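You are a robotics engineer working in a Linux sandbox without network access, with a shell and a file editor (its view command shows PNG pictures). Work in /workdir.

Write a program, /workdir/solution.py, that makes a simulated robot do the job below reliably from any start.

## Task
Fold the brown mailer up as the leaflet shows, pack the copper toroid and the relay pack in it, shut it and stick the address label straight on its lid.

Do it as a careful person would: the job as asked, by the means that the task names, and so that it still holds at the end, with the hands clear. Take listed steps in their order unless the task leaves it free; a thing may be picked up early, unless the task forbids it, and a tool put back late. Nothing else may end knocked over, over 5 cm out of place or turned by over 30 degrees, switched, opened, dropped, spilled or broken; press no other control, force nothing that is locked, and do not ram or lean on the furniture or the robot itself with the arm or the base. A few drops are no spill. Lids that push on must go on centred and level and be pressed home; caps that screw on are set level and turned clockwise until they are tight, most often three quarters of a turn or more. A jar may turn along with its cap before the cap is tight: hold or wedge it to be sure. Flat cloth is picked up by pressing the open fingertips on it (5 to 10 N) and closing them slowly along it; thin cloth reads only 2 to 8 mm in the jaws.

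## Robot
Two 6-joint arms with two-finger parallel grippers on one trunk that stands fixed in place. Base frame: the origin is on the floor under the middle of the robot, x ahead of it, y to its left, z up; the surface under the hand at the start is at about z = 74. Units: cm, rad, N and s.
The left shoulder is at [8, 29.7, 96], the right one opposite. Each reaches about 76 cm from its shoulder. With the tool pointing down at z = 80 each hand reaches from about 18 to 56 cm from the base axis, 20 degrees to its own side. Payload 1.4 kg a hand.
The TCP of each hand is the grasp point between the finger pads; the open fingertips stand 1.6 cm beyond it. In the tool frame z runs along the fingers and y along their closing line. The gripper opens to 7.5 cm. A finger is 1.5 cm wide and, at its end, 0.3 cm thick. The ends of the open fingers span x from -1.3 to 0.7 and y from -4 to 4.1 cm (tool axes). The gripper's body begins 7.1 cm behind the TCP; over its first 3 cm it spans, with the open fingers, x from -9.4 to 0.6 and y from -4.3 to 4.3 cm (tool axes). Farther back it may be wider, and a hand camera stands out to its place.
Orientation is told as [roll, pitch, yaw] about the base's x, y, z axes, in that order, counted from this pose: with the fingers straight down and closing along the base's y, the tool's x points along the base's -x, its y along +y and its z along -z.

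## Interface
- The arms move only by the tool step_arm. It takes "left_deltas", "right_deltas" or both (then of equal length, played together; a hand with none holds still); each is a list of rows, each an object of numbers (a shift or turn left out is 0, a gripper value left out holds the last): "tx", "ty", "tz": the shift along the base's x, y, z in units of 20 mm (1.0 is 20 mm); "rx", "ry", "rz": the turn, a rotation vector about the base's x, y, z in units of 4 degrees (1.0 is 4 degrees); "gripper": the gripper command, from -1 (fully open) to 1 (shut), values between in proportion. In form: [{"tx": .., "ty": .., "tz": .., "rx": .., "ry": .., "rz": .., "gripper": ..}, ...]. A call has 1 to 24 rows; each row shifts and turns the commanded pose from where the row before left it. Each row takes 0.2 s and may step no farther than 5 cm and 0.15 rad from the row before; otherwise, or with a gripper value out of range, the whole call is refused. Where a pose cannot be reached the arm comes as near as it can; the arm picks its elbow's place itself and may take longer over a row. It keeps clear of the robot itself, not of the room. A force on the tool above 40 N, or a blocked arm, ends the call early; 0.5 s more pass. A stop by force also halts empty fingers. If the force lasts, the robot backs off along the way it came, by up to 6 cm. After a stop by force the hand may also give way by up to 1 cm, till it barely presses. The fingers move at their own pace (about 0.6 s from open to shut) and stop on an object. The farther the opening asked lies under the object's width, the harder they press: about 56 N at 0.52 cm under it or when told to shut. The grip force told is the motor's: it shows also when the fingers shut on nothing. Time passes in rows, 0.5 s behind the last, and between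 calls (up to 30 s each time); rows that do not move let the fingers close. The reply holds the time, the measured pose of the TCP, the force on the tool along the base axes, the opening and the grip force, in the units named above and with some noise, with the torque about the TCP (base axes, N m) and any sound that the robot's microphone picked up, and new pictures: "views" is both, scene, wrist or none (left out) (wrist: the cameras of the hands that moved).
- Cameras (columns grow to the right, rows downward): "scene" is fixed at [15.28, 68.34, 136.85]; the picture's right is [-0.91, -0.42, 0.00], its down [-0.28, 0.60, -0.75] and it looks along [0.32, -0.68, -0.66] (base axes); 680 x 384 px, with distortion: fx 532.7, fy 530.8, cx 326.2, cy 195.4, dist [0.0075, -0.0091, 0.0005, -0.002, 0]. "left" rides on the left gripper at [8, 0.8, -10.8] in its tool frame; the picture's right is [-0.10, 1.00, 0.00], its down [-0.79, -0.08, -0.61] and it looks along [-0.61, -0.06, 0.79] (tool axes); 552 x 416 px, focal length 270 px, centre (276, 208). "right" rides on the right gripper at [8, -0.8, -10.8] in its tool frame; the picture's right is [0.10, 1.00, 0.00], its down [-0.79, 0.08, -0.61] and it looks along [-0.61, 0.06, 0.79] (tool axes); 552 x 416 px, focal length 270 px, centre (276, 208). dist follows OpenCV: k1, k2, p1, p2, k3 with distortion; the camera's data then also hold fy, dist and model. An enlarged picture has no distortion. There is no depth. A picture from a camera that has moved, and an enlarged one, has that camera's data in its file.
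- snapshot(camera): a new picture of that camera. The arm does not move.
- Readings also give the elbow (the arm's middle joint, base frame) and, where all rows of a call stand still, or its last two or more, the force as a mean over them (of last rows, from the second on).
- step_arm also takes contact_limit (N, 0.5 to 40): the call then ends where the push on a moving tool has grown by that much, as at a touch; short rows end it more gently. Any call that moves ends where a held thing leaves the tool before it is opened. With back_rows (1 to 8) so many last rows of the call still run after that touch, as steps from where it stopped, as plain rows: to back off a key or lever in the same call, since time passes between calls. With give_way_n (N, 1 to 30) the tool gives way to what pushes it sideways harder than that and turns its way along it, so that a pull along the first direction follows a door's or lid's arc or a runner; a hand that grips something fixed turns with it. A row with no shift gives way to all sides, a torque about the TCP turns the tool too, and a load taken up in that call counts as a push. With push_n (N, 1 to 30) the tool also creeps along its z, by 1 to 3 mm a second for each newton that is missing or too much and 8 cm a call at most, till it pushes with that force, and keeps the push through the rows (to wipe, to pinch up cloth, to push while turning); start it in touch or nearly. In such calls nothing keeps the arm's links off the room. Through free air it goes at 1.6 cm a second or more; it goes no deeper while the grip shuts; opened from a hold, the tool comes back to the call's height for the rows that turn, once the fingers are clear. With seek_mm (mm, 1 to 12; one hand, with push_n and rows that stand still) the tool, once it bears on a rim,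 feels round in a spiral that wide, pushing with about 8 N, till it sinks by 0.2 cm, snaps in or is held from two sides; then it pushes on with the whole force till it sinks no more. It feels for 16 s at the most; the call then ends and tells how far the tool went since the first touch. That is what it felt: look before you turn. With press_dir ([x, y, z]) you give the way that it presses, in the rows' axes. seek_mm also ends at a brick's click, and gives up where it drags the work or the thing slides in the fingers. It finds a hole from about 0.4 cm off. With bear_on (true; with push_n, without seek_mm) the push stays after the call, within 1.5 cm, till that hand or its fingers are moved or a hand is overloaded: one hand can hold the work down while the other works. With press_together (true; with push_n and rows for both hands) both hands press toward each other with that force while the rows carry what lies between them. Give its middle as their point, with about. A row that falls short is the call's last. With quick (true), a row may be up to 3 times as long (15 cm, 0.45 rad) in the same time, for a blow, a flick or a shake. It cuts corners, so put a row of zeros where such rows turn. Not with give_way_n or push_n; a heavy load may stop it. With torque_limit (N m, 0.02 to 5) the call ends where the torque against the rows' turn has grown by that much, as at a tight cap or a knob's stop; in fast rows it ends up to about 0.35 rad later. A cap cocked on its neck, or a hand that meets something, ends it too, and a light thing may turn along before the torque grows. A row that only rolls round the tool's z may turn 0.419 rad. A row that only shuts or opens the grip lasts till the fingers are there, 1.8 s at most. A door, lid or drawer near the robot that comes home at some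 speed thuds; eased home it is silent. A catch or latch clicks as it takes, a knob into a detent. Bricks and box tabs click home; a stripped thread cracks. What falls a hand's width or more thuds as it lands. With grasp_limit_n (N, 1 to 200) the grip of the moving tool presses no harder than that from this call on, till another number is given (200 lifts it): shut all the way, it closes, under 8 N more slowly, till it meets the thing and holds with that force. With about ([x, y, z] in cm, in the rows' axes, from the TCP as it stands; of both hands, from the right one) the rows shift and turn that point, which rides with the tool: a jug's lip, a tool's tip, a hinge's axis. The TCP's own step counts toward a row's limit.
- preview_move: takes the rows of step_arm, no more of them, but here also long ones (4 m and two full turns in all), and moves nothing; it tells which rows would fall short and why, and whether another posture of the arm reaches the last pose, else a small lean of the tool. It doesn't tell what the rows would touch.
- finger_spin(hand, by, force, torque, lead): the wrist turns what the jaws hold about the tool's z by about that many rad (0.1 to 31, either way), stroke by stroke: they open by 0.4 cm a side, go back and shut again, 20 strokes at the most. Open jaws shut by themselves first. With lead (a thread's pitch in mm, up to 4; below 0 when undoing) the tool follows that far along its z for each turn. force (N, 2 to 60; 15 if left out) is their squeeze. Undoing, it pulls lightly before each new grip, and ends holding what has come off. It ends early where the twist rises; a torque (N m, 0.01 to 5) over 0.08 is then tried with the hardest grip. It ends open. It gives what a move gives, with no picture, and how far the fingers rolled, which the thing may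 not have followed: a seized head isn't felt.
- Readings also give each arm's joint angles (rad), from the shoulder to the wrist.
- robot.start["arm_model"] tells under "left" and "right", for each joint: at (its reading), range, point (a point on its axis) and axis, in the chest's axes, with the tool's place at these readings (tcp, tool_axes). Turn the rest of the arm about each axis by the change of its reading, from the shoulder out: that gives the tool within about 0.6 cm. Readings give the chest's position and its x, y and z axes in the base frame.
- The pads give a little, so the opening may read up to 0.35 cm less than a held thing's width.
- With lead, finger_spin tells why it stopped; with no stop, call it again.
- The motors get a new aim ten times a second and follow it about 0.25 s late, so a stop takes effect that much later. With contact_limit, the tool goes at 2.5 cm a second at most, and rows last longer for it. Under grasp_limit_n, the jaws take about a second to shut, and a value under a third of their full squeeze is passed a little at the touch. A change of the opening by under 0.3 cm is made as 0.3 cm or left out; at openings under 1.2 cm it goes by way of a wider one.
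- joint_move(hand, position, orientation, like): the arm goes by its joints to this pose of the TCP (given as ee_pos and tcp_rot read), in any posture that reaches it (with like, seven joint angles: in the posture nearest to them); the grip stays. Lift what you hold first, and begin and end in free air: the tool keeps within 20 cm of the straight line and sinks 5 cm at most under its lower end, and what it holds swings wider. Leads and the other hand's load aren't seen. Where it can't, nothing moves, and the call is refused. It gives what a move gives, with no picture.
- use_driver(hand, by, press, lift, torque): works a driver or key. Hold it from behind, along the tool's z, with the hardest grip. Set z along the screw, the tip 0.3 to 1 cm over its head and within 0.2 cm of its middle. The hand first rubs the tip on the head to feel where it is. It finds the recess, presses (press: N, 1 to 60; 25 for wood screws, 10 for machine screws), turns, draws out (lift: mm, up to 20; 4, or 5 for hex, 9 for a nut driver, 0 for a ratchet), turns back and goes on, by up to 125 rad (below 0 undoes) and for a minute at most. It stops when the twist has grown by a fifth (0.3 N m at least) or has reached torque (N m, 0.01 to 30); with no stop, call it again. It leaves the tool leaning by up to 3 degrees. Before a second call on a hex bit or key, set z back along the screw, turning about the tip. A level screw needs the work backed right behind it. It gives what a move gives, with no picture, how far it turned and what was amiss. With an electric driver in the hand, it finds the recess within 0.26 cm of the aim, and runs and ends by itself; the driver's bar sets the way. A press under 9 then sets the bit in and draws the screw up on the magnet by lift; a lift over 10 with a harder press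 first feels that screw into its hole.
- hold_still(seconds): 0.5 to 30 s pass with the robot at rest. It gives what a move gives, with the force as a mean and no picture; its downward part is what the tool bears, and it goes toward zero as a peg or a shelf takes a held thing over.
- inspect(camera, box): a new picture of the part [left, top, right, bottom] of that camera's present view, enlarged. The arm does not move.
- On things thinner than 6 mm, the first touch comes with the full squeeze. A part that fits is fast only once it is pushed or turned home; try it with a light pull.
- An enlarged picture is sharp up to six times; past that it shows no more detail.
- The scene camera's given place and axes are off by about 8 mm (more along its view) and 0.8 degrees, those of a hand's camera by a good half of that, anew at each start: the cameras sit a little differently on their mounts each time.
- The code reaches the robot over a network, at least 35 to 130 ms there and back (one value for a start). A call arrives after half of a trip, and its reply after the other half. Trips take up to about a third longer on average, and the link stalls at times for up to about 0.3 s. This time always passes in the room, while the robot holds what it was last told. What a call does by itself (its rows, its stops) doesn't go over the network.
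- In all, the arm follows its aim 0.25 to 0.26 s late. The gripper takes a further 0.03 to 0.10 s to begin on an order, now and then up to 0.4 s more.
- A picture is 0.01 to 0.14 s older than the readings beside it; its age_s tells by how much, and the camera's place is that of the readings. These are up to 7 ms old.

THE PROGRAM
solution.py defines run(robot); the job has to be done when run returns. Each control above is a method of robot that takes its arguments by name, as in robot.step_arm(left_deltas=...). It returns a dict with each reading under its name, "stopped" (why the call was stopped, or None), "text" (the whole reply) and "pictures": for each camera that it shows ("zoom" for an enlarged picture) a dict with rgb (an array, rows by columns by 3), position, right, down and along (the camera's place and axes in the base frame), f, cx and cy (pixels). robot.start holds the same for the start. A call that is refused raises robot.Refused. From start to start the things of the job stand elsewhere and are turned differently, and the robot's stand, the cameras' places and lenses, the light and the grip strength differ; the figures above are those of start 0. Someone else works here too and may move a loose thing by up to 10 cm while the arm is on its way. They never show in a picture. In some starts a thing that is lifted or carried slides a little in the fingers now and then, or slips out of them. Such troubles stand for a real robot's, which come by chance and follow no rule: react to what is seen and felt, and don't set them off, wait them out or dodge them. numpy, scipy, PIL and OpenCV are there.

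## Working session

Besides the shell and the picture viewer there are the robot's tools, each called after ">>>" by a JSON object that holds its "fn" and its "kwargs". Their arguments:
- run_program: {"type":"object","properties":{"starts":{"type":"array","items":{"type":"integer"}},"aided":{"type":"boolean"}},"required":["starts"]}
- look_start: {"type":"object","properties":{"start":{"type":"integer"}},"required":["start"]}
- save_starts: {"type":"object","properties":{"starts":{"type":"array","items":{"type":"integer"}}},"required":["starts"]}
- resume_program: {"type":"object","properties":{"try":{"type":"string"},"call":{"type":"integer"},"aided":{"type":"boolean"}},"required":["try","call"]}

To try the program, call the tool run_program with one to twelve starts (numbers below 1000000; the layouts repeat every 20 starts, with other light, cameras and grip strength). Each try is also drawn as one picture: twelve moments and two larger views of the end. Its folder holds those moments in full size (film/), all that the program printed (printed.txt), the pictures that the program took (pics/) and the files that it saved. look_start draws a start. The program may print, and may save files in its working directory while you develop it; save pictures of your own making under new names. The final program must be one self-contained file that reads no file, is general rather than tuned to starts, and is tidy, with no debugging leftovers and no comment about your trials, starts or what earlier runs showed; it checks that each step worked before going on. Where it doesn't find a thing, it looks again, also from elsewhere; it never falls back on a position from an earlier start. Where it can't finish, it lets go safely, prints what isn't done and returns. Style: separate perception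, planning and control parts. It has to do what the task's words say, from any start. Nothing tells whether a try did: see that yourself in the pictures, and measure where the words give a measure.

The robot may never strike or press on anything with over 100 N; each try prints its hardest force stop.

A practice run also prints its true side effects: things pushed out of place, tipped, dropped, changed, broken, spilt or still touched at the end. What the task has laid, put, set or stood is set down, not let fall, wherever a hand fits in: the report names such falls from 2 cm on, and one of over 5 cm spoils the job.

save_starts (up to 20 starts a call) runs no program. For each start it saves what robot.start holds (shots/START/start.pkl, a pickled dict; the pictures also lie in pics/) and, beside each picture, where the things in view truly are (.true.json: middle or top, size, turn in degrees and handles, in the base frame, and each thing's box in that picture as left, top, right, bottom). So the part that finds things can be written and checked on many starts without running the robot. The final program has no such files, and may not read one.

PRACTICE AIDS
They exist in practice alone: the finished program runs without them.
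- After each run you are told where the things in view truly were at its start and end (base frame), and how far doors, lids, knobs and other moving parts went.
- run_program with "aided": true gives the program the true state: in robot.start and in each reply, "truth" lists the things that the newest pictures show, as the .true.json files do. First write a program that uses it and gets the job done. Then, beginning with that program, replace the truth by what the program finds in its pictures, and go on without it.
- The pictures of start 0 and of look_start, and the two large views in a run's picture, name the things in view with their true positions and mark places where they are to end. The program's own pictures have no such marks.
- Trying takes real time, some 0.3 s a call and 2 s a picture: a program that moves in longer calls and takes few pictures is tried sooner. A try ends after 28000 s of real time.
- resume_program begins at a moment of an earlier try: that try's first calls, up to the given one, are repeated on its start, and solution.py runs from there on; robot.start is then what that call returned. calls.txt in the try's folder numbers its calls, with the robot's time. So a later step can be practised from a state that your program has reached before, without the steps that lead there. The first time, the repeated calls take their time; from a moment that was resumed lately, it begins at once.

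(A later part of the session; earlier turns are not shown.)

```bash
cd /workdir && cat src/35_strokes.py
```

```text
# ---------------------------------------------------------------- planning: strokes, in the mailer's frame

OPEN = 7.5
CREASE_MOMENT = 0.7  # N cm, for each cm of crease
PRESS = 20.0  # N: with which a hand holds the blank down
FACE_SLOPE = rad(8)  # of the fingers' outer faces


class Step:
    """One row's aim for one hand: the tool's pose, the opening, and a force to push with at a point of the tool."""

    def __init__(self, target, width=None, force=None, at=(0, 0, TIP)):
        self.target, self.width, self.force, self.at = target, width, force, at

    def within(self, frame):
        return Step(frame @ self.target, self.width, None if self.force is None else frame[:3, :3] @ self.force, self.at)


def raised(tool, height):
    return pose(height * Z) @ tool


class Edge:
    """A spot on the outer edge of a panel that lies on the table, and the arc on which it rises."""

    def __init__(self, name, spot):
        _, point, self.axis, _ = PANELS[name]
        self.name, self.out = name, np.cross(Z, self.axis)
        self.moment = CREASE_MOMENT * np.ptp(PANELS[name][3] @ self.axis)
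        self.length = (vec(*spot, 0) - point) @ self.out
        self.hinge = vec(*spot, CARD / 2) - self.length * self.out

    def direction(self, angle):
        return self.out * math.cos(angle) + Z * math.sin(angle)


class Pinch:
    """Raises a flat panel with one hand: one open finger stands on its parent, the other is shut on its edge,
    and the hand rolls over the standing finger."""

    PRESS = 23.0

    def __init__(self, edge, hand, side, slant, roll):
        self.edge, self.hand, self.roll = edge, hand, rad(roll)
        upright = aimed(Z + side * math.tan(rad(slant)), side)
        outer, self.middle = np.sign(upright[:, 1] @ edge.out) * Y, vec(0.45 * np.sign(slant), 0, TIP)
        self.catching, self.standing = self.middle + 3.73 * outer, self.middle - 3.8 * outer
        self.axes = rot(-edge.axis * (CARD + 0.03) / OPEN) @ upright
        self.stroke = [Step(raised(self.start(0), 2.5))] + self.rolling(self.start(0), np.linspace(0, self.roll, 3), self.PRESS)

    def start(self, angle, tilt=0.0):
        """The tool's pose with both fingertips down, for a panel that stands at this angle."""
        spot = self.edge.hinge * [1, 1, 0] + self.edge.out * (self.edge.length * math.cos(angle) + 0.3)
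        level = placed(self.axes, spot, self.catching)
        return turn_about(apply(level, self.middle), self.edge.axis * tilt) @ level

    def rolling(self, start, rolls, press):
        return [Step(turn_about(apply(start, self.standing), self.edge.axis * roll) @ start, 0, -Z * press, self.standing)
                for roll in rolls]

    def fits(self, room, frame, card):
        return room.allows(self.hand, [step.within(frame) for step in self.stroke], card)


class Press:
    """Holds the mailer down with the shut fingertips."""

    def __init__(self, axes, point, force=PRESS, width=0.0, touched=()):
        lowest = tip_corner(axes, -Z) * [1, abs(axes[2, 1]) > 0.05, 1]
        self.tool, self.force, self.width, self.touched = placed(axes, point, lowest), -Z * force, width, touched
        self.approach = raised(self.tool, 2)

    def taking(self):
        return [Step(raised(self.tool, 1))] + touch_down(self.tool, -self.force[2])

    def leaving(self):
        return [Step(self.tool, force=-Z * press) for press in (5, 0)] + [Step(raised(self.tool, z)) for z in (0.5, 1.5, 3)]


def presses(hand, points, frame, height=CARD, force=PRESS, touched=()):
    """Ways for one hand to press on one of these points, the more upright ones first."""
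    side = frame[:3, :3].T @ Y * -SIDES[hand]
    near = frame[:3, :3].T @ -X
    leans = [(15, 15), (25, 0), (25, 25), (5, 30), (25, -15), (38, 0), (35, 25), (15, 40), (38, -20), (48, 0), (45, 30),
             (54, 0), (54, 25)]
    axes = [aimed(Z + side * math.tan(rad(out)) + near * math.tan(rad(back)),
                  near * math.cos(rad(turn)) + side * math.sin(rad(turn))) for out, back in leans for turn in (45, 0, 90)]
    return [Press(a, vec(*point, height), force, 0.0, touched) for point in points for a in axes]


class Grip:
    """Holds the mailer by the faces of a panel."""

    width = 5.0

    def __init__(self, tool, touched, first, force=5, reach_in=5.0):
        """`first` is the pose in which the panel is taken."""
        self.tool, self.touched, self.first, self.force, self.reach_in = tool, touched, first, -Z * force, reach_in
        self.approach = self.first @ pose(-reach_in * Z)

    def taking(self):
        return ([Step(blend(self.approach, self.first, share)) for share in (0.2, 0.5, 0.76, 1, 1)]
                + [Step(self.first, 0)] * 4 + self.setting())

    def setting(self):
        return [Step(blend(self.first, self.tool, share), force=self.force) for share in np.linspace(0.2, 1, 5)]

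    def leaving(self):
        return [Step(self.tool, self.width)] * 3 + [Step(self.tool @ pose(-Z * self.reach_in * k)) for k in (0.2, 0.6, 1)]


class FrontGrip(Grip):
    """Holds the mailer by its front wall, and sets that wall upright."""

    def __init__(self, hand, angles, along, slant):
        side = SIDES[hand] * X
        flat = placed(aimed(-Y + side * math.tan(rad(slant)), side), vec(0, -HALF_WIDTH - 2.8, CARD / 2) + along * side, (0, 0, TIP))
        upright, first = (panel_poses({"front": wall})["front"] @ flat for wall in (rad(89), angles["front"]))
        super().__init__(upright, ("front",), first, 9)

    def lifting(self, tilts):
        """Steps that tilt the mailer about its back edge by so many degrees."""
        return [Step(turn_about(HALF_WIDTH * Y, -rad(tilt) * X) @ self.tool) for tilt in tilts]


def front_grips(hand, angles):
    return [FrontGrip(hand, angles, along, slant) for slant in (28, 38) for along in (4.4, 3.2)]


class Fold:
    """Folds a raised panel right over with the flat of the shut fingers while the other hand holds the blank."""

    DEPTH = 1.4

    def __init__(self, edge, hand, side, slant, lean, anchors):
        """The fingers slant to one side, and lean outward, by so many degrees."""
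        self.edge, self.hand, self.anchors, self.hold = edge, hand, anchors, None
        self.axes = aimed(Z + edge.out * math.tan(rad(lean)) + side * math.tan(rad(slant)), side)
        self.face = rad(90 - lean) + FACE_SLOPE
        self.corner = tip_corner(self.axes, -edge.out - Z)
        self.stroke = [Step(self.tool(a, self.DEPTH, beyond)) for a, beyond in zip(rad([25, 65, 110, 178]), (1, 0, 0, 0))]

    def tool(self, angle, depth=0.0, beyond=0.0):
        """The tool's pose with the panel's edge lying on the finger, `depth` above its tip."""
        edge = self.edge
        tip = (edge.hinge + edge.length * edge.direction(angle) - depth * edge.direction(max(angle, self.face))
               - CARD / 2 * edge.direction(angle + math.pi / 2))
        return placed(self.axes, tip + beyond * edge.out, self.corner)

    def fits(self, room, frame, card):
        """Whether both hands have room with the mailer in this frame; chooses the holding hand's pose."""
        if not room.allows(self.hand, [step.within(frame) for step in self.stroke], card):
            return False
        holder, name = OTHER[self.hand], self.edge.name
        swept = [{name: angle} for angle in rad([45, 70, 90, 110, 135, 160])]
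        self.hold = choose_hold(room, holder, frame, presses(holder, self.anchors, frame), self.stroke, swept)
        return self.hold is not None


class Drag:
    """Slides the blank with both hands' shut fingertips pressed on it."""

    PRESS = 9.0

    def __init__(self, spots, start, goal):
        self.spots, self.start, self.goal, self.holds = spots, start, goal, {}

    def tool(self, hand, hold, share):
        """A hand's pose in the base frame, some share of the way."""
        spot = vec(*self.spots[hand], CARD)
        return pose(apply(blend(self.start, self.goal, share), spot) - apply(self.start, spot)) @ hold

    def fits(self, room, card):
        """Whether both hands have room all the way, with these points of the mailer standing; chooses their poses."""
        shares, centres = (0, 0.5, 1), {}
        for hand in HANDS:
            holds = self.start @ np.array([hold.tool for hold in presses(hand, [self.spots[hand]], self.start)])
            fit = np.all([room.leeway(hand, room.postures(hand, self.tool(hand, holds, share)),
                                      apply(blend(self.start, self.goal, share), card)) > 0.8 for share in shares], 0)
            for hold in holds[fit]:
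                pushing = room.commanded(hand, [Step(self.tool(hand, hold, share), force=-Z * self.PRESS) for share in shares])
                if room.body_leeway(hand, pushing).min() > 1.5:
                    self.holds[hand], centres[hand] = hold, pushing.centres
                    break
            else:
                return False
        return clearance(centres["left"], centres["right"], pushing.radii).min() > ARM_GAP + 1


class Carry:
    """Slides the mailer by a grip on its front wall."""

    def __init__(self, hand, grip, start, goal):
        self.hand, self.grip, self.start, self.goal = hand, grip, start, goal

    def fits(self, room, angles):
        for share in (0, 0.5, 1):
            frame = blend(self.start, self.goal, share)
            stroke = [Step(frame @ tool, self.grip.width) for tool in (self.grip.approach, self.grip.first)]
            if not room.allows(self.hand, stroke, standing_card(frame, [angles], self.grip.touched)):
                return False
        return True


def drags(start, goal, angles):
    """The ways to slide the blank from one place to another."""
    pairs = [((-u, v), (u, v)) for u, v in ((11, 0), (11, 3), (7, 8), (10.5, 7), (6, 14), (10, 14.5), (17, 0))]
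    pairs += [((0, a), (0, b)) for a, b in ((-3, 14), (-8, 8))]
    return [Drag(dict(zip(hands, pair)), start, goal) for pair in pairs if all(lies_flat(spot, angles) for spot in pair)
            for hands in (HANDS, HANDS[::-1])]


def pinches(name):
    """The ways to raise a flat panel, the preferred ones first."""
    if name in ("tuck", "front"):
        return [Pinch(Edge(name, (3.5 * s, 24.02 if name == "tuck" else -10.2)), hand, s * X, slant, roll)
                for roll in (33, 26) for slant in (0, 8, 15) for hand, s in SIDES.items()]
    if name == "back":
        return [Pinch(Edge(name, (9.9 * s, 9.87)), hand, s * X, slant, roll)
                for roll in (33, 26) for slant in (0, 8, 15) for hand, s in SIDES.items()]


def folds(name):
    """The ways to fold a raised panel over, the preferred ones first."""
    if name == "tuck":
        return [Fold(Edge(name, (3.2 * s, 24.02)), hand, s * X, slant, lean, [(-4 * s, 12.8), (-5.5 * s, 12.8)])
                for lean in (0, -8, -18) for slant in (12, 22, 30) for hand, s in SIDES.items()]
    if name == "front":
        return [Fold(Edge(name, (5.5 * s, -10.2)), hand, s * X, slant, lean, [(-2 * s, 2.6), (-4 * s, 2.6)])
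                for lean in (0, -10) for slant in (12, 22, 30) for hand, s in SIDES.items()]
    hand = name.split()[0]
    s = SIDES[hand]
    return [Fold(Edge(name, (12.44 * s, 15.2)), hand, -Y, slant, 5, [(-2 * s, 12), (-5 * s, 11.5)]) for slant in (12, 22, 32)]


def touch_down(tool, press, at=(0, 0, TIP)):
    """Steps that bring the fingertips down on a spot and press."""
    return [Step(raised(tool, z)) for z in (0.5, 0.15)] + [Step(tool, force=-Z * press * k, at=at) for k in (0.3, 0.65, 1, 1)]
```

```bash
cd /workdir && cat src/36_pushes.py
```

```text
def _finger_surface():
    """Points over the finger on the tool's +y side, with the jaws shut."""
    points = []
    for back in np.r_[np.arange(0, 3, 0.25), np.arange(3, 7.3, 0.5)]:
        low, high, thickness = finger_section(back)
        points += [(x, y, TIP - back) for x in np.linspace(low, high, 3 + int(2 * (high - low))) for y in (0, thickness)]
    return np.array(points)


FINGER_SURFACE = _finger_surface()


def leaning(side, back, camera):
    """Tool axes with the wrist so many degrees toward the mailer's right and toward its front."""
    return aimed(Z + X * math.tan(rad(side)) - Y * math.tan(rad(back)), camera)


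class Stage:
    """A moment of a push: hinge angles (degrees), the fingertip's spot on the panel, the tool's axes, the force,
    how far the finger stays off the panel, and the opening."""

    def __init__(self, angles, spot, axes, force=0.0, off=0.0, width=0.0):
        self.angles, self.spot, self.axes, self.force, self.off, self.width = angles, vec(*spot), axes, force, off, width

    def toward(self, other, share):
        mix = lambda a, b: a + (b - a) * share
        return Stage({name: mix(angle, other.angles[name]) for name, angle in self.angles.items()},
                     mix(self.spot, other.spot), blend(pose(rotation=self.axes), pose(rotation=other.axes), share)[:3, :3],
                     mix(self.force, other.force), mix(self.off, other.off), mix(self.width, other.width))


class Push:
    """Turns panels by pushing on the outside of one of them with a finger, while the other hand holds the mailer."""

    def __init__(self, hand, panel, angles, stages, returns, holds, finger=0, touched=(), reach_in=4.5):
        """`returns` are the stages on the way back; `finger` picks one of the open fingers by its side of the tool;
        `touched` are further panels that the fingers may touch; `holds` gives the other hand's choices for a frame."""
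        self.hand, self.panel, self.rest, self.stages, self.returns = hand, panel, angles, stages, returns
        self.holds, self.finger, self.touched, self.hold, self.reach_in = holds, finger, [panel, *touched], None, reach_in

    def tip(self, stage):
        return vec(0, self.finger * stage.width / 2, TIP)

    def angles(self, stage):
        return {**self.rest, **{name: rad(angle) for name, angle in stage.angles.items()}}

    def normal(self, stage):
        return panel_poses(self.angles(stage))[self.panel][:3, 2]

    def step(self, stage, more=np.zeros(3)):
        """The step at which the finger lies against the panel, by its tip or by its face."""
        panel = panel_poses(self.angles(stage))[self.panel]
        tool = placed(stage.axes, apply(panel, vec(*stage.spot, 0)), self.tip(stage))
        sides = [self.finger] if stage.width else (-1, 1)
        surface = np.vstack([(FINGER_SURFACE + Y * stage.width / 2) * [1, side, 1] for side in sides])
        local = apply(inv(panel) @ tool, surface)
        through = np.where(inside_polygon(PANELS[self.panel][3], local), local[:, 2], -np.inf)
        first = np.argmax(through)
        return Step(pose(-panel[:3, 2] * (through[first] + stage.off)) @ tool, stage.width,
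                    panel[:3, 2] * stage.force + more, surface[first])

    def between(self, a, b, stride=0.9):
        """The stages after a up to b, one for each row."""
        stages = (a, a.toward(b, 0.5), b)
        tools = [self.step(stage).target for stage in stages]
        tips = [apply(tool, self.tip(stage)) for tool, stage in zip(tools, stages)]
        count = math.ceil(max(np.linalg.norm(np.diff(tips, axis=0), axis=1).sum() / stride, gap(tools[0], tools[2])[1] / 0.07, 1))
        return [a.toward(b, (i + 1) / count) for i in range(count)]

    def drawn_back(self, stage, share=1.0):
        return self.step(stage).target @ pose(-Z * self.reach_in * share)

    def fits(self, room, frame, _):
        """Whether both hands have room with the mailer in this frame; chooses the holding hand's pose."""
        stages = self.stages[:1] + [a.toward(b, share) for a, b in zip(self.stages, self.stages[1:]) for share in (0.5, 1)]
        stroke = [self.step(stage) for stage in stages]
        ends = [Step(self.drawn_back(stage), stage.width) for stage in (self.stages[0], self.returns[-1])]
        if not room.allows(self.hand, [step.within(frame) for step in stroke + ends], None):
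            return False
        states = [self.angles(stage) for stage in stages]
        others = [name for name in PANEL_NAMES if name not in self.touched]
        for state, step in zip(states, stroke):
            postures = room.postures(self.hand, frame @ step.target, step.width)
            if (card_gap(postures, standing_card(frame, [state], self.touched), slice(None)) < 0.2
                    or card_gap(postures, standing_card(frame, [state], others), slice(FINGER_BALLS, None)) < 0.3):
                return False
        if self.holds is None:
            return True
        self.hold = choose_hold(room, OTHER[self.hand], frame, self.holds(frame), stroke + ends, states)
        return self.hold is not None


class Swing(Push):
    """Turns a panel that is gripped by its faces; the stages give the tool's axes in the flat blank."""

    def step(self, stage, more=None):
        panel = panel_poses(self.angles(stage))[self.panel]
        return Step(panel @ placed(stage.axes, vec(*stage.spot, CARD / 2), (0, 0, TIP)), stage.width)


def pressing(hand, points):
    return lambda frame: presses(hand, points, frame)


def among(holds):
    return lambda _: holds


def card_gap(postures, card, balls):
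    """Least distance from some of a hand's balls to these points of card."""
    return (cKDTree(card).query(postures.centres[balls])[0] - postures.radii[balls]).min() if len(card) else np.inf


def back_wall_pushes(angles, start, end, hands=HANDS):
    """The ways to lift the back wall over by the side edge of the tuck."""
    for lean, back in ((48, 20), (48, 35), (48, 45)):
        for hand in hands:
            s = SIDES[hand]
            stage = lambda wall, force, off=0.0: Stage(
                {"back": wall, "lid": 9 * force, "tuck": 2 * force}, (5.6 * s, 21),
                leaning(s * lean, np.interp(wall, [20, 80], [back, 0]), -Y), force, off)
            stages = [stage(start, 0, 0 if start < 20 else 1.5)]
            stages += [stage(wall, 0.9) for wall in np.linspace(start + 12, end, math.ceil((end - start) / 30))]
            anchors = [(-7 * s, -2), (-7.8 * s, -3)] if start < 20 else [(-u * s, -2.5) for u in (12, 13.5, 16.5)]
            yield Push(hand, "tuck", angles, stages, [stage(0.56 * end, 0, 0.8)], pressing(OTHER[hand], anchors))


def wall_creases(angles):
    """The ways to press the raised back wall as far over as it goes, so that it will stay upright."""
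    for lean, back, u in ((52, -14, 0), (58, -14, 0), (52, -20, 2)):
        for hand, s in SIDES.items():
            stage = lambda wall, force, off=0.0: Stage({"back": wall, "lid": 3 * force}, (u * s, 13.2),
                                                       leaning(s * lean, np.interp(wall, [75, 105, 145], [back, 0, 8]), -Y), force, off)
            stages = [stage(deg(angles["back"]), 0, 1.5), stage(105, 0.6), stage(130, 1.2), stage(143, 3.5)]
            yield Push(hand, "lid", angles, stages, [stage(110, 0), stage(84, 0, 1)],
                       pressing(OTHER[hand], [(-u * s, -2.5) for u in (12, 13.5, 16.5)]), touched=["tuck"])


def back_ear_pushes(side, angles, end=152):
    """The ways to sweep an ear of the back wall round until it nearly lies on that wall."""
    name, s = side + " back ear", SIDES[side]
    start = deg(angles[name])
    for lean, back, turn in ((55, 46, 100), (53, 40, 90)):
        axes = leaning(s * lean, back, s * heading(rad(-s * turn)))
        stage = lambda ear, force, off=0.0: Stage({name: ear, "back": np.interp(ear, [60, 150], [91, 72])},
                                                  (11.6 * s, HALF_WIDTH + np.interp(ear, [0, 156], [2.4, 1.9])), axes, force, off)
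        stages = [stage(start, 0, 1.6)] + [stage(ear, np.interp(ear, [30, 90], [2.2, 1.5]))
                                           for ear in np.linspace(start + 25, end, math.ceil((end - start) / 32))]
        yield Push(side, name, {**angles, "front": rad(89)}, stages, [stage(120, 0), stage(88, 0, 0.7)],
                   among(front_grips(OTHER[side], angles)))


def front_ear_swings(side, angles):
    """The ways to grip an ear of the front wall from above and turn it round."""
    name, s = side + " front ear", SIDES[side]
    for end, slant, start in ((160, 0, 20), (156, 8, 24), (160, 0, 32)):
        axes = aimed(-Y - s * X * math.tan(rad(slant)), -s * X)
        stage = lambda ear, width=0: Stage({name: ear}, (11.5 * s, -7.1), axes, 0, 0, width)
        start = max(start, deg(angles[name]))
        yield Swing(side, name, angles, [stage(start, 5), stage(start), stage(90), stage(end)], [stage(94), stage(94, 2.5)],
                    pressing(OTHER[side], [(-u * s, v) for u, v in ((5, 0), (12, 0), (13.5, -2.5))]), touched=["front"])


def roll_pushes(side, angles):
    """The ways to raise a side wall and curl its strip over the ears, ending with a finger on either side of it."""
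    s = SIDES[side]
    names = [side + part for part in (" outer", " top", " inner")]
    for back in (31, 36, 25):
        def stage(wall, top, inner, reach, lean, force, width=0.0):
            return Stage(dict(zip(names, (wall, top, inner))), (s * (15.11 + reach), np.interp(wall, [15, 70], [-2.5, 0])),
                         leaning(s * lean, np.interp(wall, [20, 90], [5, back]), -Y), force, 0, width)
        stages = [stage(5, 4, 3, 4.4, 52, 0), stage(15, 12, 6, 4.2, 48, 0.7), stage(40, 22, 10, 3.6, 32, 0.7),
                  stage(65, 22, 10, 3.6, 15, 0.7), stage(88, 24, 10, 3.6, 5, 0.8), stage(92, 48, 12, 3.6, 0, 1.6, 3.0),
                  stage(91, 76, 12, 3.8, 0, 1.6, 5.8), stage(90, 96, 20, 4.0, 0, 1.6, 5.2),
                  stage(90, 96, 48, 4.2, 0, 1.6, 3.8), stage(90, 90, 70, 4.2, 0, 1.6, 2.4)]
        yield Push(side, names[2], {**angles, "front": rad(89)}, stages, stages[-1:], among(front_grips(OTHER[side], angles)), s,
                   names[:2] + [side + " front ear", side + " back ear"])


def across(side, slant):
    """Tool axes for gripping a panel by its faces, with the wrist toward the blank's back and so far to one side."""
    return aimed(Y * math.cos(rad(slant)) + SIDES[side] * X * math.sin(rad(slant)), SIDES[side] * X - Y)


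def tuck_grips(hand, angles, then):
    """Holds on the flat tuck's side edge, which take the lid from some hinge angles to others."""
    flats = [placed(across(hand, slant), vec(5.6 * SIDES[hand], 20.8, CARD / 2), (0, 0, TIP)) for slant in (79, 85)]
    return [Grip(panel_poses(then)["tuck"] @ flat, ("tuck",), panel_poses(angles)["tuck"] @ flat, 1, 3.4) for flat in flats]


def leaned(angles, lean):
    """The hinge angles once the lid has been taken to a slope in degrees, with the back wall giving its share."""
    wall = angles["back"] + 0.35 * (rad(lean) - slope(angles, "lid"))
    return {**angles, "back": wall, "lid": rad(lean) - wall}


def swing(hand, name, angles, spot, axes, course, holds):
    """Grips a panel and takes it through a course of slopes for the lid and angles for itself; the last is its rest."""
    def stage(state, width=0):
        lid = leaned(angles, state[0])
        return Stage({"back": deg(lid["back"]), "lid": deg(lid["lid"]), name: state[1]}, spot, axes, 0, 0, width)
    return Swing(hand, name, angles, [stage(course[0], 5.5)] + [stage(state) for state in course[:-1]],
                 [stage(course[-1]), stage(course[-1], 2.5)], among(holds), touched=["lid", "tuck", hand + " wing"])


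def wing_swings(side, angles):
    """The ways to crease a wing while the other hand holds the lid upright."""
    name = side + " wing"
    for end in (149, 144, 138):
        course = [(88, angle) for angle in (deg(angles[name]), 75, end, 92)]
        for slant in (35, 32):
            yield swing(side, name, angles, (11.7 * SIDES[side], 15.3), across(side, slant), course,
                        tuck_grips(OTHER[side], angles, leaned(angles, 88)))


def lid_swings(hand, angles):
    """The ways to bring the lid forward and down by the flat tuck."""
    for end in (68, 60):
        for slant in (79, 85, 72):
            stage = lambda lid, width=0: Stage({"lid": lid}, (5.6 * SIDES[hand], 20.8), across(hand, slant), 0, 0, width)
            start = deg(angles["lid"])
            yield Swing(hand, "tuck", angles, [stage(start, 5), stage(start), stage((start + end) / 2), stage(end)],
                        [stage(end), stage(end, 2.2)], None, touched=["lid", hand + " wing"], reach_in=3.6)


def lid_presses(hand, frame, spot, force):
    """Ways to press on the level lid."""
    return presses(hand, [spot], frame, HEIGHT + CARD, force, ("lid", "tuck", "left wing", "right wing"))


def tuck_creases(hand, angles):
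    """The ways to bend the tuck down over the front wall while the other hand holds the lid level."""
    s = SIDES[hand]
    for lean, back in ((50, 32), (56, 24), (44, 40)):
        for turn in (45, 0):
            axes = leaning(s * lean, back, s * heading(rad(-s * turn)))
            stage = lambda tuck, force, off=0.0: Stage({"lid": 90, "tuck": tuck}, (2 * s, 22.3), axes, force, off)
            yield Push(hand, "tuck", angles, [stage(0, 0, 1.5), stage(25, 4), stage(55, 4), stage(86, 5)], [stage(60, 0), stage(45, 0, 1.2)],
                       lambda frame: lid_presses(OTHER[hand], frame, (-2 * s, -1.6), 10), touched=["front", "lid"])


class Backstop:
    """A finger behind the top of the back wall, for the mailer to lean on."""

    width, touched = 0.0, ("back", "lid")

    def __init__(self, axes, along):
        self.tool = placed(axes, vec(along, HALF_WIDTH + CARD, HEIGHT - 1.2), tip_corner(axes, -Y))
        self.force, self.approach = -Y * 0.01, pose(vec(0, 1.5, 3)) @ self.tool

    def taking(self):
        return [Step(pose(vec(0, y, z)) @ self.tool) for y, z in ((1.5, 2), (1.5, 1), (1.4, 0), (0.9, 0), (0.4, 0), (0, 0))]

    def leaving(self):
        return [Step(pose(vec(0, y, z)) @ self.tool) for y, z in ((0.7, 0), (1.4, 0.5), (1.5, 2), (1.5, 3))]


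def tuck_leads(angles):
    """The ways to lead the creased tuck in behind the front wall."""
    lid, tuck = deg(angles["lid"]), deg(angles["tuck"])
    for lean, back, turn in ((45, 35, 45), (52, 28, 45), (52, 28, 0)):
        for hand, s in SIDES.items():
            axes = leaning(s * lean, back, s * heading(rad(-s * turn)))
            stage = lambda state, force, off=0.0: Stage(dict(zip(("lid", "tuck"), state)), (0, 22.1), axes, force, off)
            stages = [stage((lid, tuck), 0, 1.5), stage((max(lid, 50), tuck + 8), 0.6), stage((52, 78), 1.5), stage((48, 96), 2.5),
                      stage((47, 110), 4), stage((58, 110), 4), stage((68, 108), 3)]
            stops = [Backstop(leaning(-s * side, behind, -Y), 0) for behind in (-8, -3) for side in (45, 54, 60)]
            yield Push(hand, "tuck", angles, stages, [stage((68, 100), 0, 1)], among(stops), touched=["front", "lid"])
```

```bash
cd /workdir && cat src/40_control.py
```

```text
# ---------------------------------------------------------------- control

JOINT_SLACK = rad([0.06, 0.07, 0.08, 0.15, 0.15, 0.4])
JOINT_FRICTION = rad([0.42, 0.45, 0.5, 0.88, 1.0, 0.9])  # how far each joint trails its command without a load
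LOAD_FRICTION = vec(0.15, 0.16, 0.165, 0.06, 0.1, 0.1)  # the share of its load that adds to that
SAG = 0.04  # the share of the arm's weight that the motors leave uncarried
JOINT_DELAY = vec(0, 0, 0, 0.9, 0.9, 0.8)  # rows by which the wrist follows later than the arm


class Arm:
    """One arm: turns true tool poses into commands, with its errors and friction allowed for."""

    def __init__(self, start, hand, belief):
        self.hand, self.belief = hand, belief
        self.kinematics = Kinematics(start, hand)
        self.drive, self.trim, self.lead = np.zeros((3, 6))
        self.width = OPEN
        self.read(start)
        self.command = self.reading
        self.aim = self.q
        self.nominal_mount = self.mount = inv(self.reading) @ Picture(start["pictures"][hand], hand).read

    def read(self, reply):
        self.reading = read_pose(reply, self.hand)
        self.q = self.kinematics.solve(self.reading, self.kinematics.angles(reply))[0]
        self.opening = reply[self.hand + "_grip_width"]

    def forget_command(self):
        self.command, self.aim = self.reading, self.q

    def basis(self, q):
        return error_basis(self.kinematics, q, self.drive)

    def true_pose(self, q):
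        return twisted(self.kinematics.chain(q)[0], self.belief.arm_error(self.hand, self.basis(q)))

    @property
    def tool(self):
        return self.true_pose(self.q)

    @property
    def goal(self):
        return self.true_pose(self.aim)

    @property
    def miss(self):
        """How far the fingertips are from their aim."""
        tips = [[0, s * self.width / 2, TIP] for s in (-1, 1)]
        read, aimed = (apply(self.kinematics.chain(q)[0], tips) for q in (self.q, self.aim))
        return np.linalg.norm(read - aimed, axis=1).max()

    def joints_for(self, target, seed):
        """Joint readings at which the tool is truly at the target, and the miss in cm."""
        q = seed
        for _ in range(2):
            error = self.belief.arm_error(self.hand, self.basis(q))
            q, miss = self.kinematics.solve(twisted(target, -error), q)
        return q, miss

    def correct(self):
        """Sets the leads so that the next row takes out what is left of the last move's error."""
        error = self.aim - self.q
        off = np.abs(error) > JOINT_SLACK
        onward = off & (error * self.drive > 0)
        self.trim = np.where(onward, np.clip(self.trim + 0.9 * error, -rad(1.5), rad(1.5)),
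                             np.where(off, 0, self.trim))
        self.drive = np.where(off, np.sign(error), self.drive)

    def rows(self, path):
        """The commands for a list of steps, and one more in which the wrist comes to rest."""
        angles = [self.aim]
        for step in path:
            q, miss = self.joints_for(step.target, angles[-1])
            if miss > 0.3:
                raise Trouble(f"out of the {self.hand} arm's reach")
            angles.append(q)
        moves = np.diff(angles + angles[-1:] * 2, axis=0)
        ahead = JOINT_DELAY * (moves[:-1] + moves[1:]) / 2
        ahead[0] += JOINT_DELAY * moves[0] / 2
        rows = []
        for step, q, extra in zip(path + path[-1:], angles[1:] + angles[-1:], ahead):
            self.width = self.width if step.width is None else step.width
            rows.append(self.row(q, step.force, step.at, extra))
        return rows

    def row(self, q, force=None, at=None, ahead=0.0):
        """The next command on the way to these joint angles, while pushing with a force."""
        lead = np.zeros(6) if force is None else self.kinematics.lead(q, force, at)
        drive = np.clip(self.drive + (q - self.aim + 0.2 * (lead - self.lead)) / rad(0.05), -1, 1)
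        self.trim = np.where(drive * self.drive > 0, self.trim, 0) * np.exp(-np.abs(q - self.aim) / rad(15))
        self.drive, self.aim, self.lead = drive, q, lead
        weight = -100 * gravity_torques(*self.kinematics.chain(q)) / self.kinematics.STIFFNESS
        friction = JOINT_FRICTION + LOAD_FRICTION * np.abs(weight + lead)
        q = q + 0.92 * drive * friction + SAG * weight + self.trim + lead + ahead
        target = self.kinematics.chain(np.clip(q, *(self.kinematics.limits + [0.004, -0.004]).T))[0]
        distance, angle = gap(self.command, target)
        target = blend(self.command, target, min(1.0, 4.9 / max(distance, 1e-9), 0.148 / max(angle, 1e-9)))
        shift = (target[:3, 3] - self.command[:3, 3]) / 2
        turn = deg(rotvec(target[:3, :3] @ self.command[:3, :3].T)) / 4
        self.command = target
        row = dict(zip(("tx", "ty", "tz", "rx", "ry", "rz"), map(float, np.r_[shift, turn])))
        row["gripper"] = float(np.clip(1 - 2 * self.width / OPEN, -1, 1))
        return row


class Rig:
    """The robot: both arms and the cameras."""

    def __init__(self, robot):
        self.robot, self.belief = robot, Belief()
        self.arms = {hand: Arm(robot.start, hand, self.belief) for hand in HANDS}
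        self.room = Room({hand: arm.kinematics for hand, arm in self.arms.items()}, self.belief)
        self.reply, self.clicks = robot.start, 0

    def send(self, rows, **options):
        """One call; returns the number of rows that were played."""
        self.reply = self.robot.step_arm(**{hand + "_deltas": r for hand, r in rows.items()}, **options)
        for arm in self.arms.values():
            arm.read(self.reply)
        self.clicks += "click" in str(self.reply.get("heard"))
        if "out of reach" in self.reply["text"]:
            raise Trouble("a move fell short")
        stop = self.reply["stopped"]
        if not stop:
            return len(next(iter(rows.values())))
        print("stopped:", stop)
        for hand in rows:
            self.arms[hand].forget_command()
        if "left the tool" not in stop:
            raise Trouble("a hand was stopped")
        row = re.search(r"row (\d+)", stop)
        return int(row[1]) if row else 1

    def play(self, paths, **options):
        """Plays lists of steps, one for each hand, together."""
        first, count = 0, max(map(len, paths.values()))
        while first < count:
            part = range(first, min(first + 23, count))
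            played = self.send({hand: self.arms[hand].rows([path[min(i, len(path) - 1)] for i in part])
                                for hand, path in paths.items()}, **options)
            first += min(played, len(part)) if not self.reply["stopped"] else max(1, min(played, len(part)) - 1)

    def line(self, start, end, speed=2.5, **step):
        distance, angle = gap(start, end)
        count = max(1, math.ceil(max(distance / speed, angle / min(0.1, speed * 0.06))))
        return [Step(blend(start, end, (i + 1) / count), **step) for i in range(count)]

    def go(self, speed=2.5, width=None, force=None, rest=0, **targets):
        """Straight moves of one or both hands."""
        self.play({hand: self.line(self.arms[hand].goal, target, speed, width=width, force=force)
                   + [Step(target, width, force)] * rest for hand, target in targets.items()})

    def follow(self, route, widths):
        """Moves through a list of joint angles for each hand, at the greatest allowed pace."""
        paths = {hand: [] for hand in HANDS}
        for start, end in zip(route, route[1:]):
            for stage in sweep(self.room, start, end, 3.5, 0.11):
                for hand in HANDS:
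                    paths[hand].append(Step(stage[hand], widths.get(hand)))
        moved = [hand for hand in HANDS if hand in widths or any(np.any(way[hand] != route[0][hand]) for way in route)]
        self.play({hand: paths[hand] for hand in moved})

    def travel(self, widths=None, **targets):
        """Takes one or both hands through free air to these poses."""
        card = apply(self.belief.box, mailer_points(self.belief.angles))
        jaws = {hand: (widths or {}).get(hand, arm.width) for hand, arm in self.arms.items()}
        route = plan_route(self.room, {hand: arm.goal for hand, arm in self.arms.items()}, targets, jaws, card)
        self.follow(route, widths or {})

    def settle(self, *hands, within=0.08, tries=4):
        """In free air: corrects the hands until their fingertips are where they were sent."""
        for _ in range(tries):
            arms = [self.arms[hand] for hand in hands if self.arms[hand].miss > within]
            if not arms:
                break
            for arm in arms:
                arm.correct()
            self.send({arm.hand: [arm.row(arm.aim) for _ in range(2)] for arm in arms})

    def wrap_picture(self, data, source):
        picture = Picture(data, source)
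        if source != "scene":
            arm = self.arms[source]
            picture.tool, picture.basis, picture.mount = arm.reading, arm.basis(arm.q), arm.mount
        self.belief.place_camera(picture)
        return picture

    def picture(self, source, box=None):
        if box is None:
            return self.wrap_picture(self.robot.snapshot(camera=source)["pictures"][source], source)
        reply = self.robot.inspect(camera=source, box=[int(v) for v in box])
        return self.wrap_picture(reply["pictures"]["zoom"], source)
```

```bash
cd /workdir && cat src/50_folding.py
```

```text
# ---------------------------------------------------------------- control: working on the card


class Bench:
    """Both hands at work on the mailer."""

    def __init__(self, rig):
        self.rig, self.belief, self.room, self.arms = rig, rig.belief, rig.room, rig.arms
        self.holding = {}

    def play(self, frame, options=None, **paths):
        self.rig.play({hand: [step.within(frame) for step in path] for hand, path in paths.items()}, **options or {})

    def nudged(self, shift, turn):
        """Notes that the mailer may have slid by so many cm and degrees."""
        self.belief.loosen("box", [shift, shift, 0, 0, 0, rad(turn)])

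    def look(self, *hands):
        for hand in hands:
            self.belief.hand_moved(hand)
        return fit_mailer(self.belief, [self.rig.picture(hand) for hand in hands], (20, 12, 8, 5, 3, 3))

    def choose(self, ways, name):
        frame = self.belief.box
        card = standing_card(frame, [self.belief.angles], family(name))
        plan = next((way for way in ways if way.fits(self.room, frame, card)), None)
        if plan is None:
            raise Trouble(f"no room to fold the {name}")
        return plan

    def drag(self, goal):
        """Slides the blank to a new place."""
        start, card = self.belief.box, standing_card(np.eye(4), [self.belief.angles])
        plan = next((way for way in drags(start, goal, self.belief.angles) if way.fits(self.room, card)), None)
        if plan is None:
            raise Trouble("no room to slide the mailer")
        at = lambda hand, share: plan.tool(hand, plan.holds[hand], share)
        self.rig.travel(dict.fromkeys(HANDS, 0), **{hand: raised(plan.holds[hand], 1.5) for hand in HANDS})
        ways = {hand: at(hand, 1)[:3, 3] - at(hand, 0)[:3, 3] for hand in HANDS}
        count = math.ceil(max(np.linalg.norm(way) for way in ways.values()) / 0.9)
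        pulls = {hand: 3 * way / max(np.linalg.norm(way), 1) - Z * plan.PRESS for hand, way in ways.items()}
        self.rig.play({hand: touch_down(plan.holds[hand], plan.PRESS) + [
            Step(at(hand, (i + 1) / count), force=pulls[hand]) for i in range(count)] for hand in HANDS})
        lags = lambda: {hand: (apply(at(hand, 1), [0, 0, TIP]) - self.tip(hand, np.eye(4))) * [1, 1, 0] for hand in HANDS}
        pulls = {hand: pulls[hand] + 2 * lag for hand, lag in lags().items()}
        self.rig.play({hand: [Step(at(hand, 1), force=pulls[hand])] * 2 for hand in HANDS})
        lag = np.mean(list(lags().values()), 0)
        self.let_go(*HANDS)
        self.belief.mean[self.belief.part["box"][[0, 1, 5]]] = [*(goal[:2, 3] - lag[:2]), math.atan2(goal[1, 0], goal[0, 0])]
        self.nudged(0.6, 3)
        self.look(*HANDS)

    def carry(self, goal):
        """Slides the mailer to a new place by its front wall."""
        start, angles = self.belief.box, self.belief.angles
        ways = [Carry(hand, grip, start, goal) for hand in HANDS for grip in front_grips(hand, angles)]
        plan = next((way for way in ways if way.fits(self.room, angles)), None)
        if plan is None:
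            raise Trouble("no room to slide the mailer")
        hand, grip = plan.hand, plan.grip
        self.take_hold(hand, grip, **{OTHER[hand]: rest_pose(OTHER[hand])})
        start = self.holding[hand][0]
        count = math.ceil(max(np.array(gap(start, goal)) / [1.2, 0.05]))
        self.rig.play({hand: [Step(blend(start, goal, (i + 1) / count) @ grip.tool) for i in range(count)]})
        self.rig.settle(hand, within=0.2, tries=2)
        self.belief.mean[self.belief.part["box"][[0, 1, 5]]] = [*goal[:2, 3], math.atan2(goal[1, 0], goal[0, 0])]
        self.holding[hand] = (goal, grip)
        self.release(hand)
        self.nudged(0.5, 3)
        self.look(hand)

    def tip(self, hand, frame, own=(0, 0, TIP)):
        """Where a point of the tool is, in the mailer's frame."""
        return apply(inv(frame) @ self.arms[hand].tool, own)

    def stand_on(self, plan, frame, start, at):
        """Touches down gently; returns the press to ask for so that the force read comes to the plan's."""
        gentle = plan.PRESS - 7
        self.play(frame, **{plan.hand: touch_down(start, gentle, at)})
        return float(np.clip(plan.PRESS + gentle - self.rig.reply[plan.hand + "_wrist_force"][2], gentle, plan.PRESS + 2))

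    def catch_edge(self, plan, frame):
        """Levels the two fingertips by trial until shutting them catches a flat edge; returns the tool's pose."""
        hand, tilt = plan.hand, rad(-0.7)
        self.rig.go(speed=1, **{hand: frame @ raised(plan.start(0, tilt), 0.7)})
        self.rig.settle(hand, within=0.06)
        press = self.stand_on(plan, frame, plan.start(0, tilt), plan.middle)
        opened = self.tip(hand, frame)
        for _ in range(8):
            step = lambda width: Step(plan.start(0, tilt), width, -Z * press, plan.middle)
            self.play(frame, dict(grasp_limit_n=13), **{hand: [step(6.0)] * 5})
            drift = (self.tip(hand, frame) - opened) @ plan.edge.out
            print('   tilt %.1f w %.2f f %.1f drift %.2f' % (deg(tilt), self.arms[hand].opening, self.rig.reply[hand + '_finger_force'], drift), self.rig.reply[hand + '_wrist_force'],
                  self.tip(hand, frame, plan.catching)[2].round(2), self.tip(hand, frame, plan.standing)[2].round(2))
            if self.arms[hand].opening > 6.55:
                break
            tilt += rad(0.6 if drift > 0 else -0.9)
            self.play(frame, **{hand: [step(OPEN)] * 2})
        return plan.start(0, tilt), press

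    def pinch(self, plan):
        """Raises a panel's edge with one hand."""
        hand, name, other = plan.hand, plan.edge.name, OTHER[plan.hand]
        self.rig.travel({hand: OPEN}, **{hand: self.belief.box @ raised(plan.start(0), 3.5), other: rest_pose(other)})
        self.look(hand)
        frame, angle = self.belief.box, max(slope(self.belief.angles, name), 0)
        rolls = np.linspace(0, plan.roll, math.ceil(plan.roll / rad(2.5)) + 1)
        if angle < rad(4):
            start, press = self.catch_edge(plan, frame)
            path = plan.rolling(start, rolls[1:], press + 2)
        else:
            start = plan.start(angle, rad(0.7))
            self.rig.go(speed=1, **{hand: frame @ raised(start, 0.7)})
            press = self.stand_on(plan, frame, start, plan.standing)
            path = plan.rolling(start, [0, 0, 0], press) + plan.rolling(start, rolls, press + 2)
        self.play(frame, dict(grasp_limit_n=13), **{hand: path})
        self.note("rolled", plan, frame)
        self.open_pinch(hand, frame, path[-1])
        self.belief.expect(name, deg(self.belief.angles[name]) + 8, 8)
        self.look(hand)

    def fold_over(self, plan, end, dwell=0):
        """Pushes a raised panel over to an angle, so that its crease takes a set."""
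        hand, holder, edge, frame = plan.hand, OTHER[plan.hand], plan.edge, self.belief.box
        start = self.belief.angles[edge.name]
        depth = min(plan.DEPTH, edge.length * math.sin(start) - 0.4)
        self.rig.travel(dict.fromkeys(HANDS, 0), **{hand: frame @ plan.tool(start, -1.5, 1.0), holder: frame @ plan.hold.approach})
        path = [Step(plan.tool(start, depth * k, beyond)) for k, beyond in ((0, 0.9), (1, 0.9), (1, 0.7), (1, 0.4), (1, 0.1))]
        path += [Step(plan.tool(start, depth), force=-edge.out * push) for push in (1.5, 3)]
        self.play(frame, **{hand: path, holder: plan.hold.taking()})
        self.holding[holder] = (frame, plan.hold)
        angles = np.r_[np.arange(deg(start) + 5, 55, 5), np.arange(max(60, deg(start) + 5), end, 9), end]
        extra = 0.0
        for part in np.split(angles, np.searchsorted(angles, [65, 100, 130])):
            path = [Step(plan.tool(rad(a), depth), force=edge.direction(rad(a + 90)) * edge.moment / (edge.length - depth)
                         - edge.out * (np.interp(a, [30, 70], [3, 0]) + extra * math.sin(rad(a))) - Z * np.interp(a, [140, 175], [0, 5]))
                    for a in part]
            if path:
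                self.play(frame, **{hand: path})
                lag = self.tip(hand, frame, plan.corner) - apply(path[-1].target, plan.corner)
                extra += 1.5 * (lag @ edge.out) * (part[-1] > 80)
                print('   at', part[-1], 'lag', lag @ edge.out, lag[2], {AB(AL(n)): v for n, v in peek(self.rig, edge.hinge, 12).items() if abs(v) > 1.5})
        if dwell:
            self.rig.robot.hold_still(seconds=dwell)
        self.note("folded", plan, frame)
        path = [Step(plan.tool(rad(a), depth)) for a in np.arange(end - 14, 75, -14)]
        self.play(frame, **{hand: path + [Step(pose(edge.out * 0.5 * k + Z * 0.9 * k) @ path[-1].target) for k in (1, 2, 3)]})
        self.nudged(0.2, 1)
        self.belief.expect(edge.name, 0.56 * end, 7)

    def take_hold(self, holder, hold, widths=None, **goals):
        """Brings the holding hand to its hold, unless it is there already; the other hand goes to its goal."""
        widths = dict(widths or {})
        there = holder in self.holding and gap(self.holding[holder][1].tool, hold.tool)[0] < 0.1
        self.release(*goals, *[] if there else [holder])
        if not there:
            widths[holder], goals[holder] = hold.width, self.belief.box @ hold.approach
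        if goals:
            self.rig.travel(widths, **goals)
        if not there:
            self.rig.settle(holder, within=0.15, tries=2)
            self.look(holder)
            self.play(self.belief.box, **{holder: hold.taking()})
            self.holding[holder] = (self.belief.box, hold)
            self.nudged(0.2, 1.5)
            if hold.touched == ("front",):
                self.belief.expect("front", 89, 2)
        if OTHER[holder] in goals:
            self.rig.settle(OTHER[holder], within=0.25, tries=2)
            self.look(OTHER[holder])

    def release(self, *hands):
        """Takes these hands off the mailer, if they hold it."""
        held = {hand: self.holding.pop(hand) for hand in hands if hand in self.holding}
        if held:
            self.rig.play({hand: [step.within(frame) for step in hold.leaving()] for hand, (frame, hold) in held.items()})

    def reach_in(self, plan):
        first = plan.stages[0]
        self.play(self.belief.box, **{plan.hand: [Step(plan.drawn_back(first, share)) for share in (0.75, 0.5, 0.3, 0.15, 0, 0)]})

    def push(self, plan, dwell=0):
        first = plan.stages[0]
        self.take_hold(OTHER[plan.hand], plan.hold, {plan.hand: first.width}, **{plan.hand: self.belief.box @ plan.drawn_back(first)})
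        self.reach_in(plan)
        self.sweep(plan)
        self.come_back(plan, dwell)

    def swing(self, plan, dwell):
        """Creases a panel by gripping it and turning it about its hinge."""
        hand, (first, gripped) = plan.hand, plan.stages[:2]
        self.take_hold(OTHER[hand], plan.hold, {hand: first.width}, **{hand: self.belief.box @ plan.drawn_back(first)})
        self.reach_in(plan)
        self.play(self.belief.box, **{hand: [plan.step(gripped)] * 4})
        print("openings", [arm.opening for arm in self.arms.values()])
        self.note("gripped", plan, None)
        self.sweep(plan, 1, feedback=False)
        self.come_back(plan, dwell)
        self.release(OTHER[hand])
        self.nudged(0.5, 2)

    def roll(self, side):
        """Raises a side wall, rolls its strip over the ears and presses the tab home."""
        plan, holder, s = self.choose(roll_pushes(side, self.belief.angles), side + " outer"), OTHER[side], SIDES[side]
        axes = plan.stages[0].axes
        under = lambda out, height=0.0: placed(axes, vec(s * (19.2 + out), -2.6, 0.9 + height), tip_corner(axes, -Z))
        self.take_hold(holder, plan.hold, {side: 0}, **{side: self.belief.box @ under(3.5, 2)})
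        frame, grip = self.belief.box, self.holding[holder][1]
        own = lambda steps: [step.within(inv(frame) @ self.holding[holder][0]) for step in steps]
        self.play(frame, **{holder: own(grip.lifting((3, 7, 11, 15, 19, 19))),
                            side: [Step(under(3.5, height)) for height in (1.5, 1, 0.6, 0.3, 0.1, 0)]})
        self.rig.settle(*HANDS, within=0.15, tries=2)
        self.play(frame, **{side: [Step(under(out)) for out in (2.6, 1.7, 0.8, 0)]})
        self.note("under", plan, frame)
        self.play(frame, **{holder: own(grip.lifting((15, 11, 7, 3, 0)) + [Step(grip.tool, force=grip.force)]),
                            side: [plan.step(stage) for stage in plan.between(*plan.stages[:2], 0.7)]})
        self.sweep(plan, 1, feedback=False)
        self.seat_tab(side, frame, plan.stages[-1].axes)
        self.release(holder)
        self.nudged(0.4, 1.5)
        for name in (" outer", " top", " inner", " front ear", " back ear"):
            self.belief.expect(side + name, 89.5, 1)
        self.belief.expect("front", 88, 3)

    def seat_tab(self, side, frame, axes):
        """Squeezes a rolled wall and strokes it downward until its tab clicks."""
        astride, clicks = lambda z: placed(axes, vec(SIDES[side] * 8.4, 0, z), (0, 0, TIP)), self.rig.clicks
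        self.play(frame, **{side: [Step(astride(1.6), 1.7)] * 2 + [Step(astride(1.9), 0)] * 4})
        for squeeze in (6, 7.5, 5):
            self.play(frame, dict(grasp_limit_n=squeeze), **{side: [Step(astride(1.9), 0)] * 6})
            print("light", self.arms[side].opening, self.rig.reply[side + "_finger_force"], self.tip(side, frame))
            self.play(frame, **{side: [Step(astride(z), 0, -Z * squeeze * k) for z, k in ((1.6, 0.3), (1.3, 0.6), (1, 0.9), (0.7, 1.2), (0.7, 1.2))]})
            print("stroked", self.arms[side].opening, self.rig.reply[side + "_finger_force"], self.tip(side, frame), self.rig.clicks - clicks, self.rig.reply[side + "_wrist_force"])
            self.play(frame, dict(grasp_limit_n=200), **{side: [Step(astride(1.2), 0)] + [Step(astride(1.2), 1.6)] * 3})
            if self.rig.clicks > clicks:
                break
            self.play(frame, **{side: [Step(astride(1.9), 1.6)] * 2 + [Step(astride(1.9), 0)] * 4})
        self.play(frame, **{side: [Step(astride(1.4) @ pose(-Z * back), 3) for back in (0, 1, 3, 5, 7)]})
        if self.rig.clicks == clicks:
            raise Trouble(f"the {side} wall's tab did not click")

    def get_under_lid(self, pinch, push):
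        """One hand lifts the flat back wall a little by its ear, and the other slips a finger under the tuck."""
        self.rig.travel({pinch.hand: OPEN, push.hand: 0}, **{pinch.hand: self.belief.box @ raised(pinch.start(0), 3.5),
                                                             push.hand: self.belief.box @ push.drawn_back(push.stages[0])})
        self.look(*HANDS)
        frame = self.belief.box
        start, press = self.catch_edge(pinch, frame)
        path = pinch.rolling(start, rad([0, 2, 4, 6, 8]), press + 2)
        self.play(frame, dict(grasp_limit_n=13), **{pinch.hand: path})
        self.reach_in(push)
        held = self.arms[pinch.hand].opening > 6.3
        self.note("under", push, frame)
        self.open_pinch(pinch.hand, frame, path[-1])
        return held

    def open_pinch(self, hand, frame, last):
        self.play(frame, dict(grasp_limit_n=200), **{hand: [Step(last.target, OPEN, last.force * k, last.at) for k in (1, 1, 0.5, 0)]
                                                     + [Step(raised(last.target, z)) for z in (0.5, 1.5, 3)]})
        self.nudged(0.4, 2)

    def sweep(self, plan, first=0, feedback=True):
        """Carries out a push from one of its stages on; the holding hand stays down."""
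        hand, frame = plan.hand, self.belief.box
        more = np.zeros(3)
        for a, b in zip(plan.stages[first:], plan.stages[first + 1:]):
            stages = plan.between(a, b)
            for _ in range(3):
                path = [plan.step(stage, more) for stage in stages]
                self.play(frame, **{hand: path})
                lag = apply(path[-1].target, plan.tip(b)) - self.tip(hand, frame, plan.tip(b))
                more, stages = more + 1.2 * feedback * lag, [b]
                more *= min(1.0, 5 / (np.linalg.norm(more) + 1e-9))
                if (abs(lag @ plan.normal(b)) < 0.45 and np.linalg.norm(lag) < 0.8) or not feedback:
                    break
            print('   at', [round(a) for a in b.angles.values()], 'lag', lag, 'more', more, {AB(AL(n)): round(v) for n, v in peek(self.rig, (0, 3, 6), 16).items() if AL(n) in list(b.angles) + ['back', 'lid']})

    def come_back(self, plan, dwell):
        """Lets the crease take its set, and follows the panel back."""
        hand, frame = plan.hand, self.belief.box
        if dwell:
            self.rig.robot.hold_still(seconds=dwell)
        self.note("pushed", plan, frame)
        stages = plan.stages[-1:] + plan.returns
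        self.play(frame, **{hand: [plan.step(stage) for a, b in zip(stages, stages[1:]) for stage in plan.between(a, b, 2.0)]
                                  + [Step(plan.drawn_back(stages[-1], share)) for share in (0, 0.2, 0.5, 1)]})
        self.nudged(0.2, 1)
        for name, angle in stages[-1].angles.items():
            if abs(rad(angle) - self.belief.angles[name]) > rad(3):
                self.belief.expect(name, angle, 8)

    def let_go(self, *hands, height=3):
        goals = {hand: self.arms[hand].goal for hand in hands}
        self.rig.play({hand: [Step(goal, force=-Z * press) for press in (5, 0)] + [Step(raised(goal, z)) for z in (0.5, 1.5, height)]
                       for hand, goal in goals.items()})

    def crease(self, name, end, dwell=0):
        for _ in range(5):
            if self.belief.angles[name] > rad(16):
                break
            self.pinch(self.choose(pinches(name), name))
        else:
            raise Trouble(f"the {name} did not come up")
        plan = self.choose(folds(name), name)
        self.fold_over(plan, end, dwell)
        self.release(OTHER[plan.hand])
        self.look(*HANDS)

    def note(self, *_):
        pass
```

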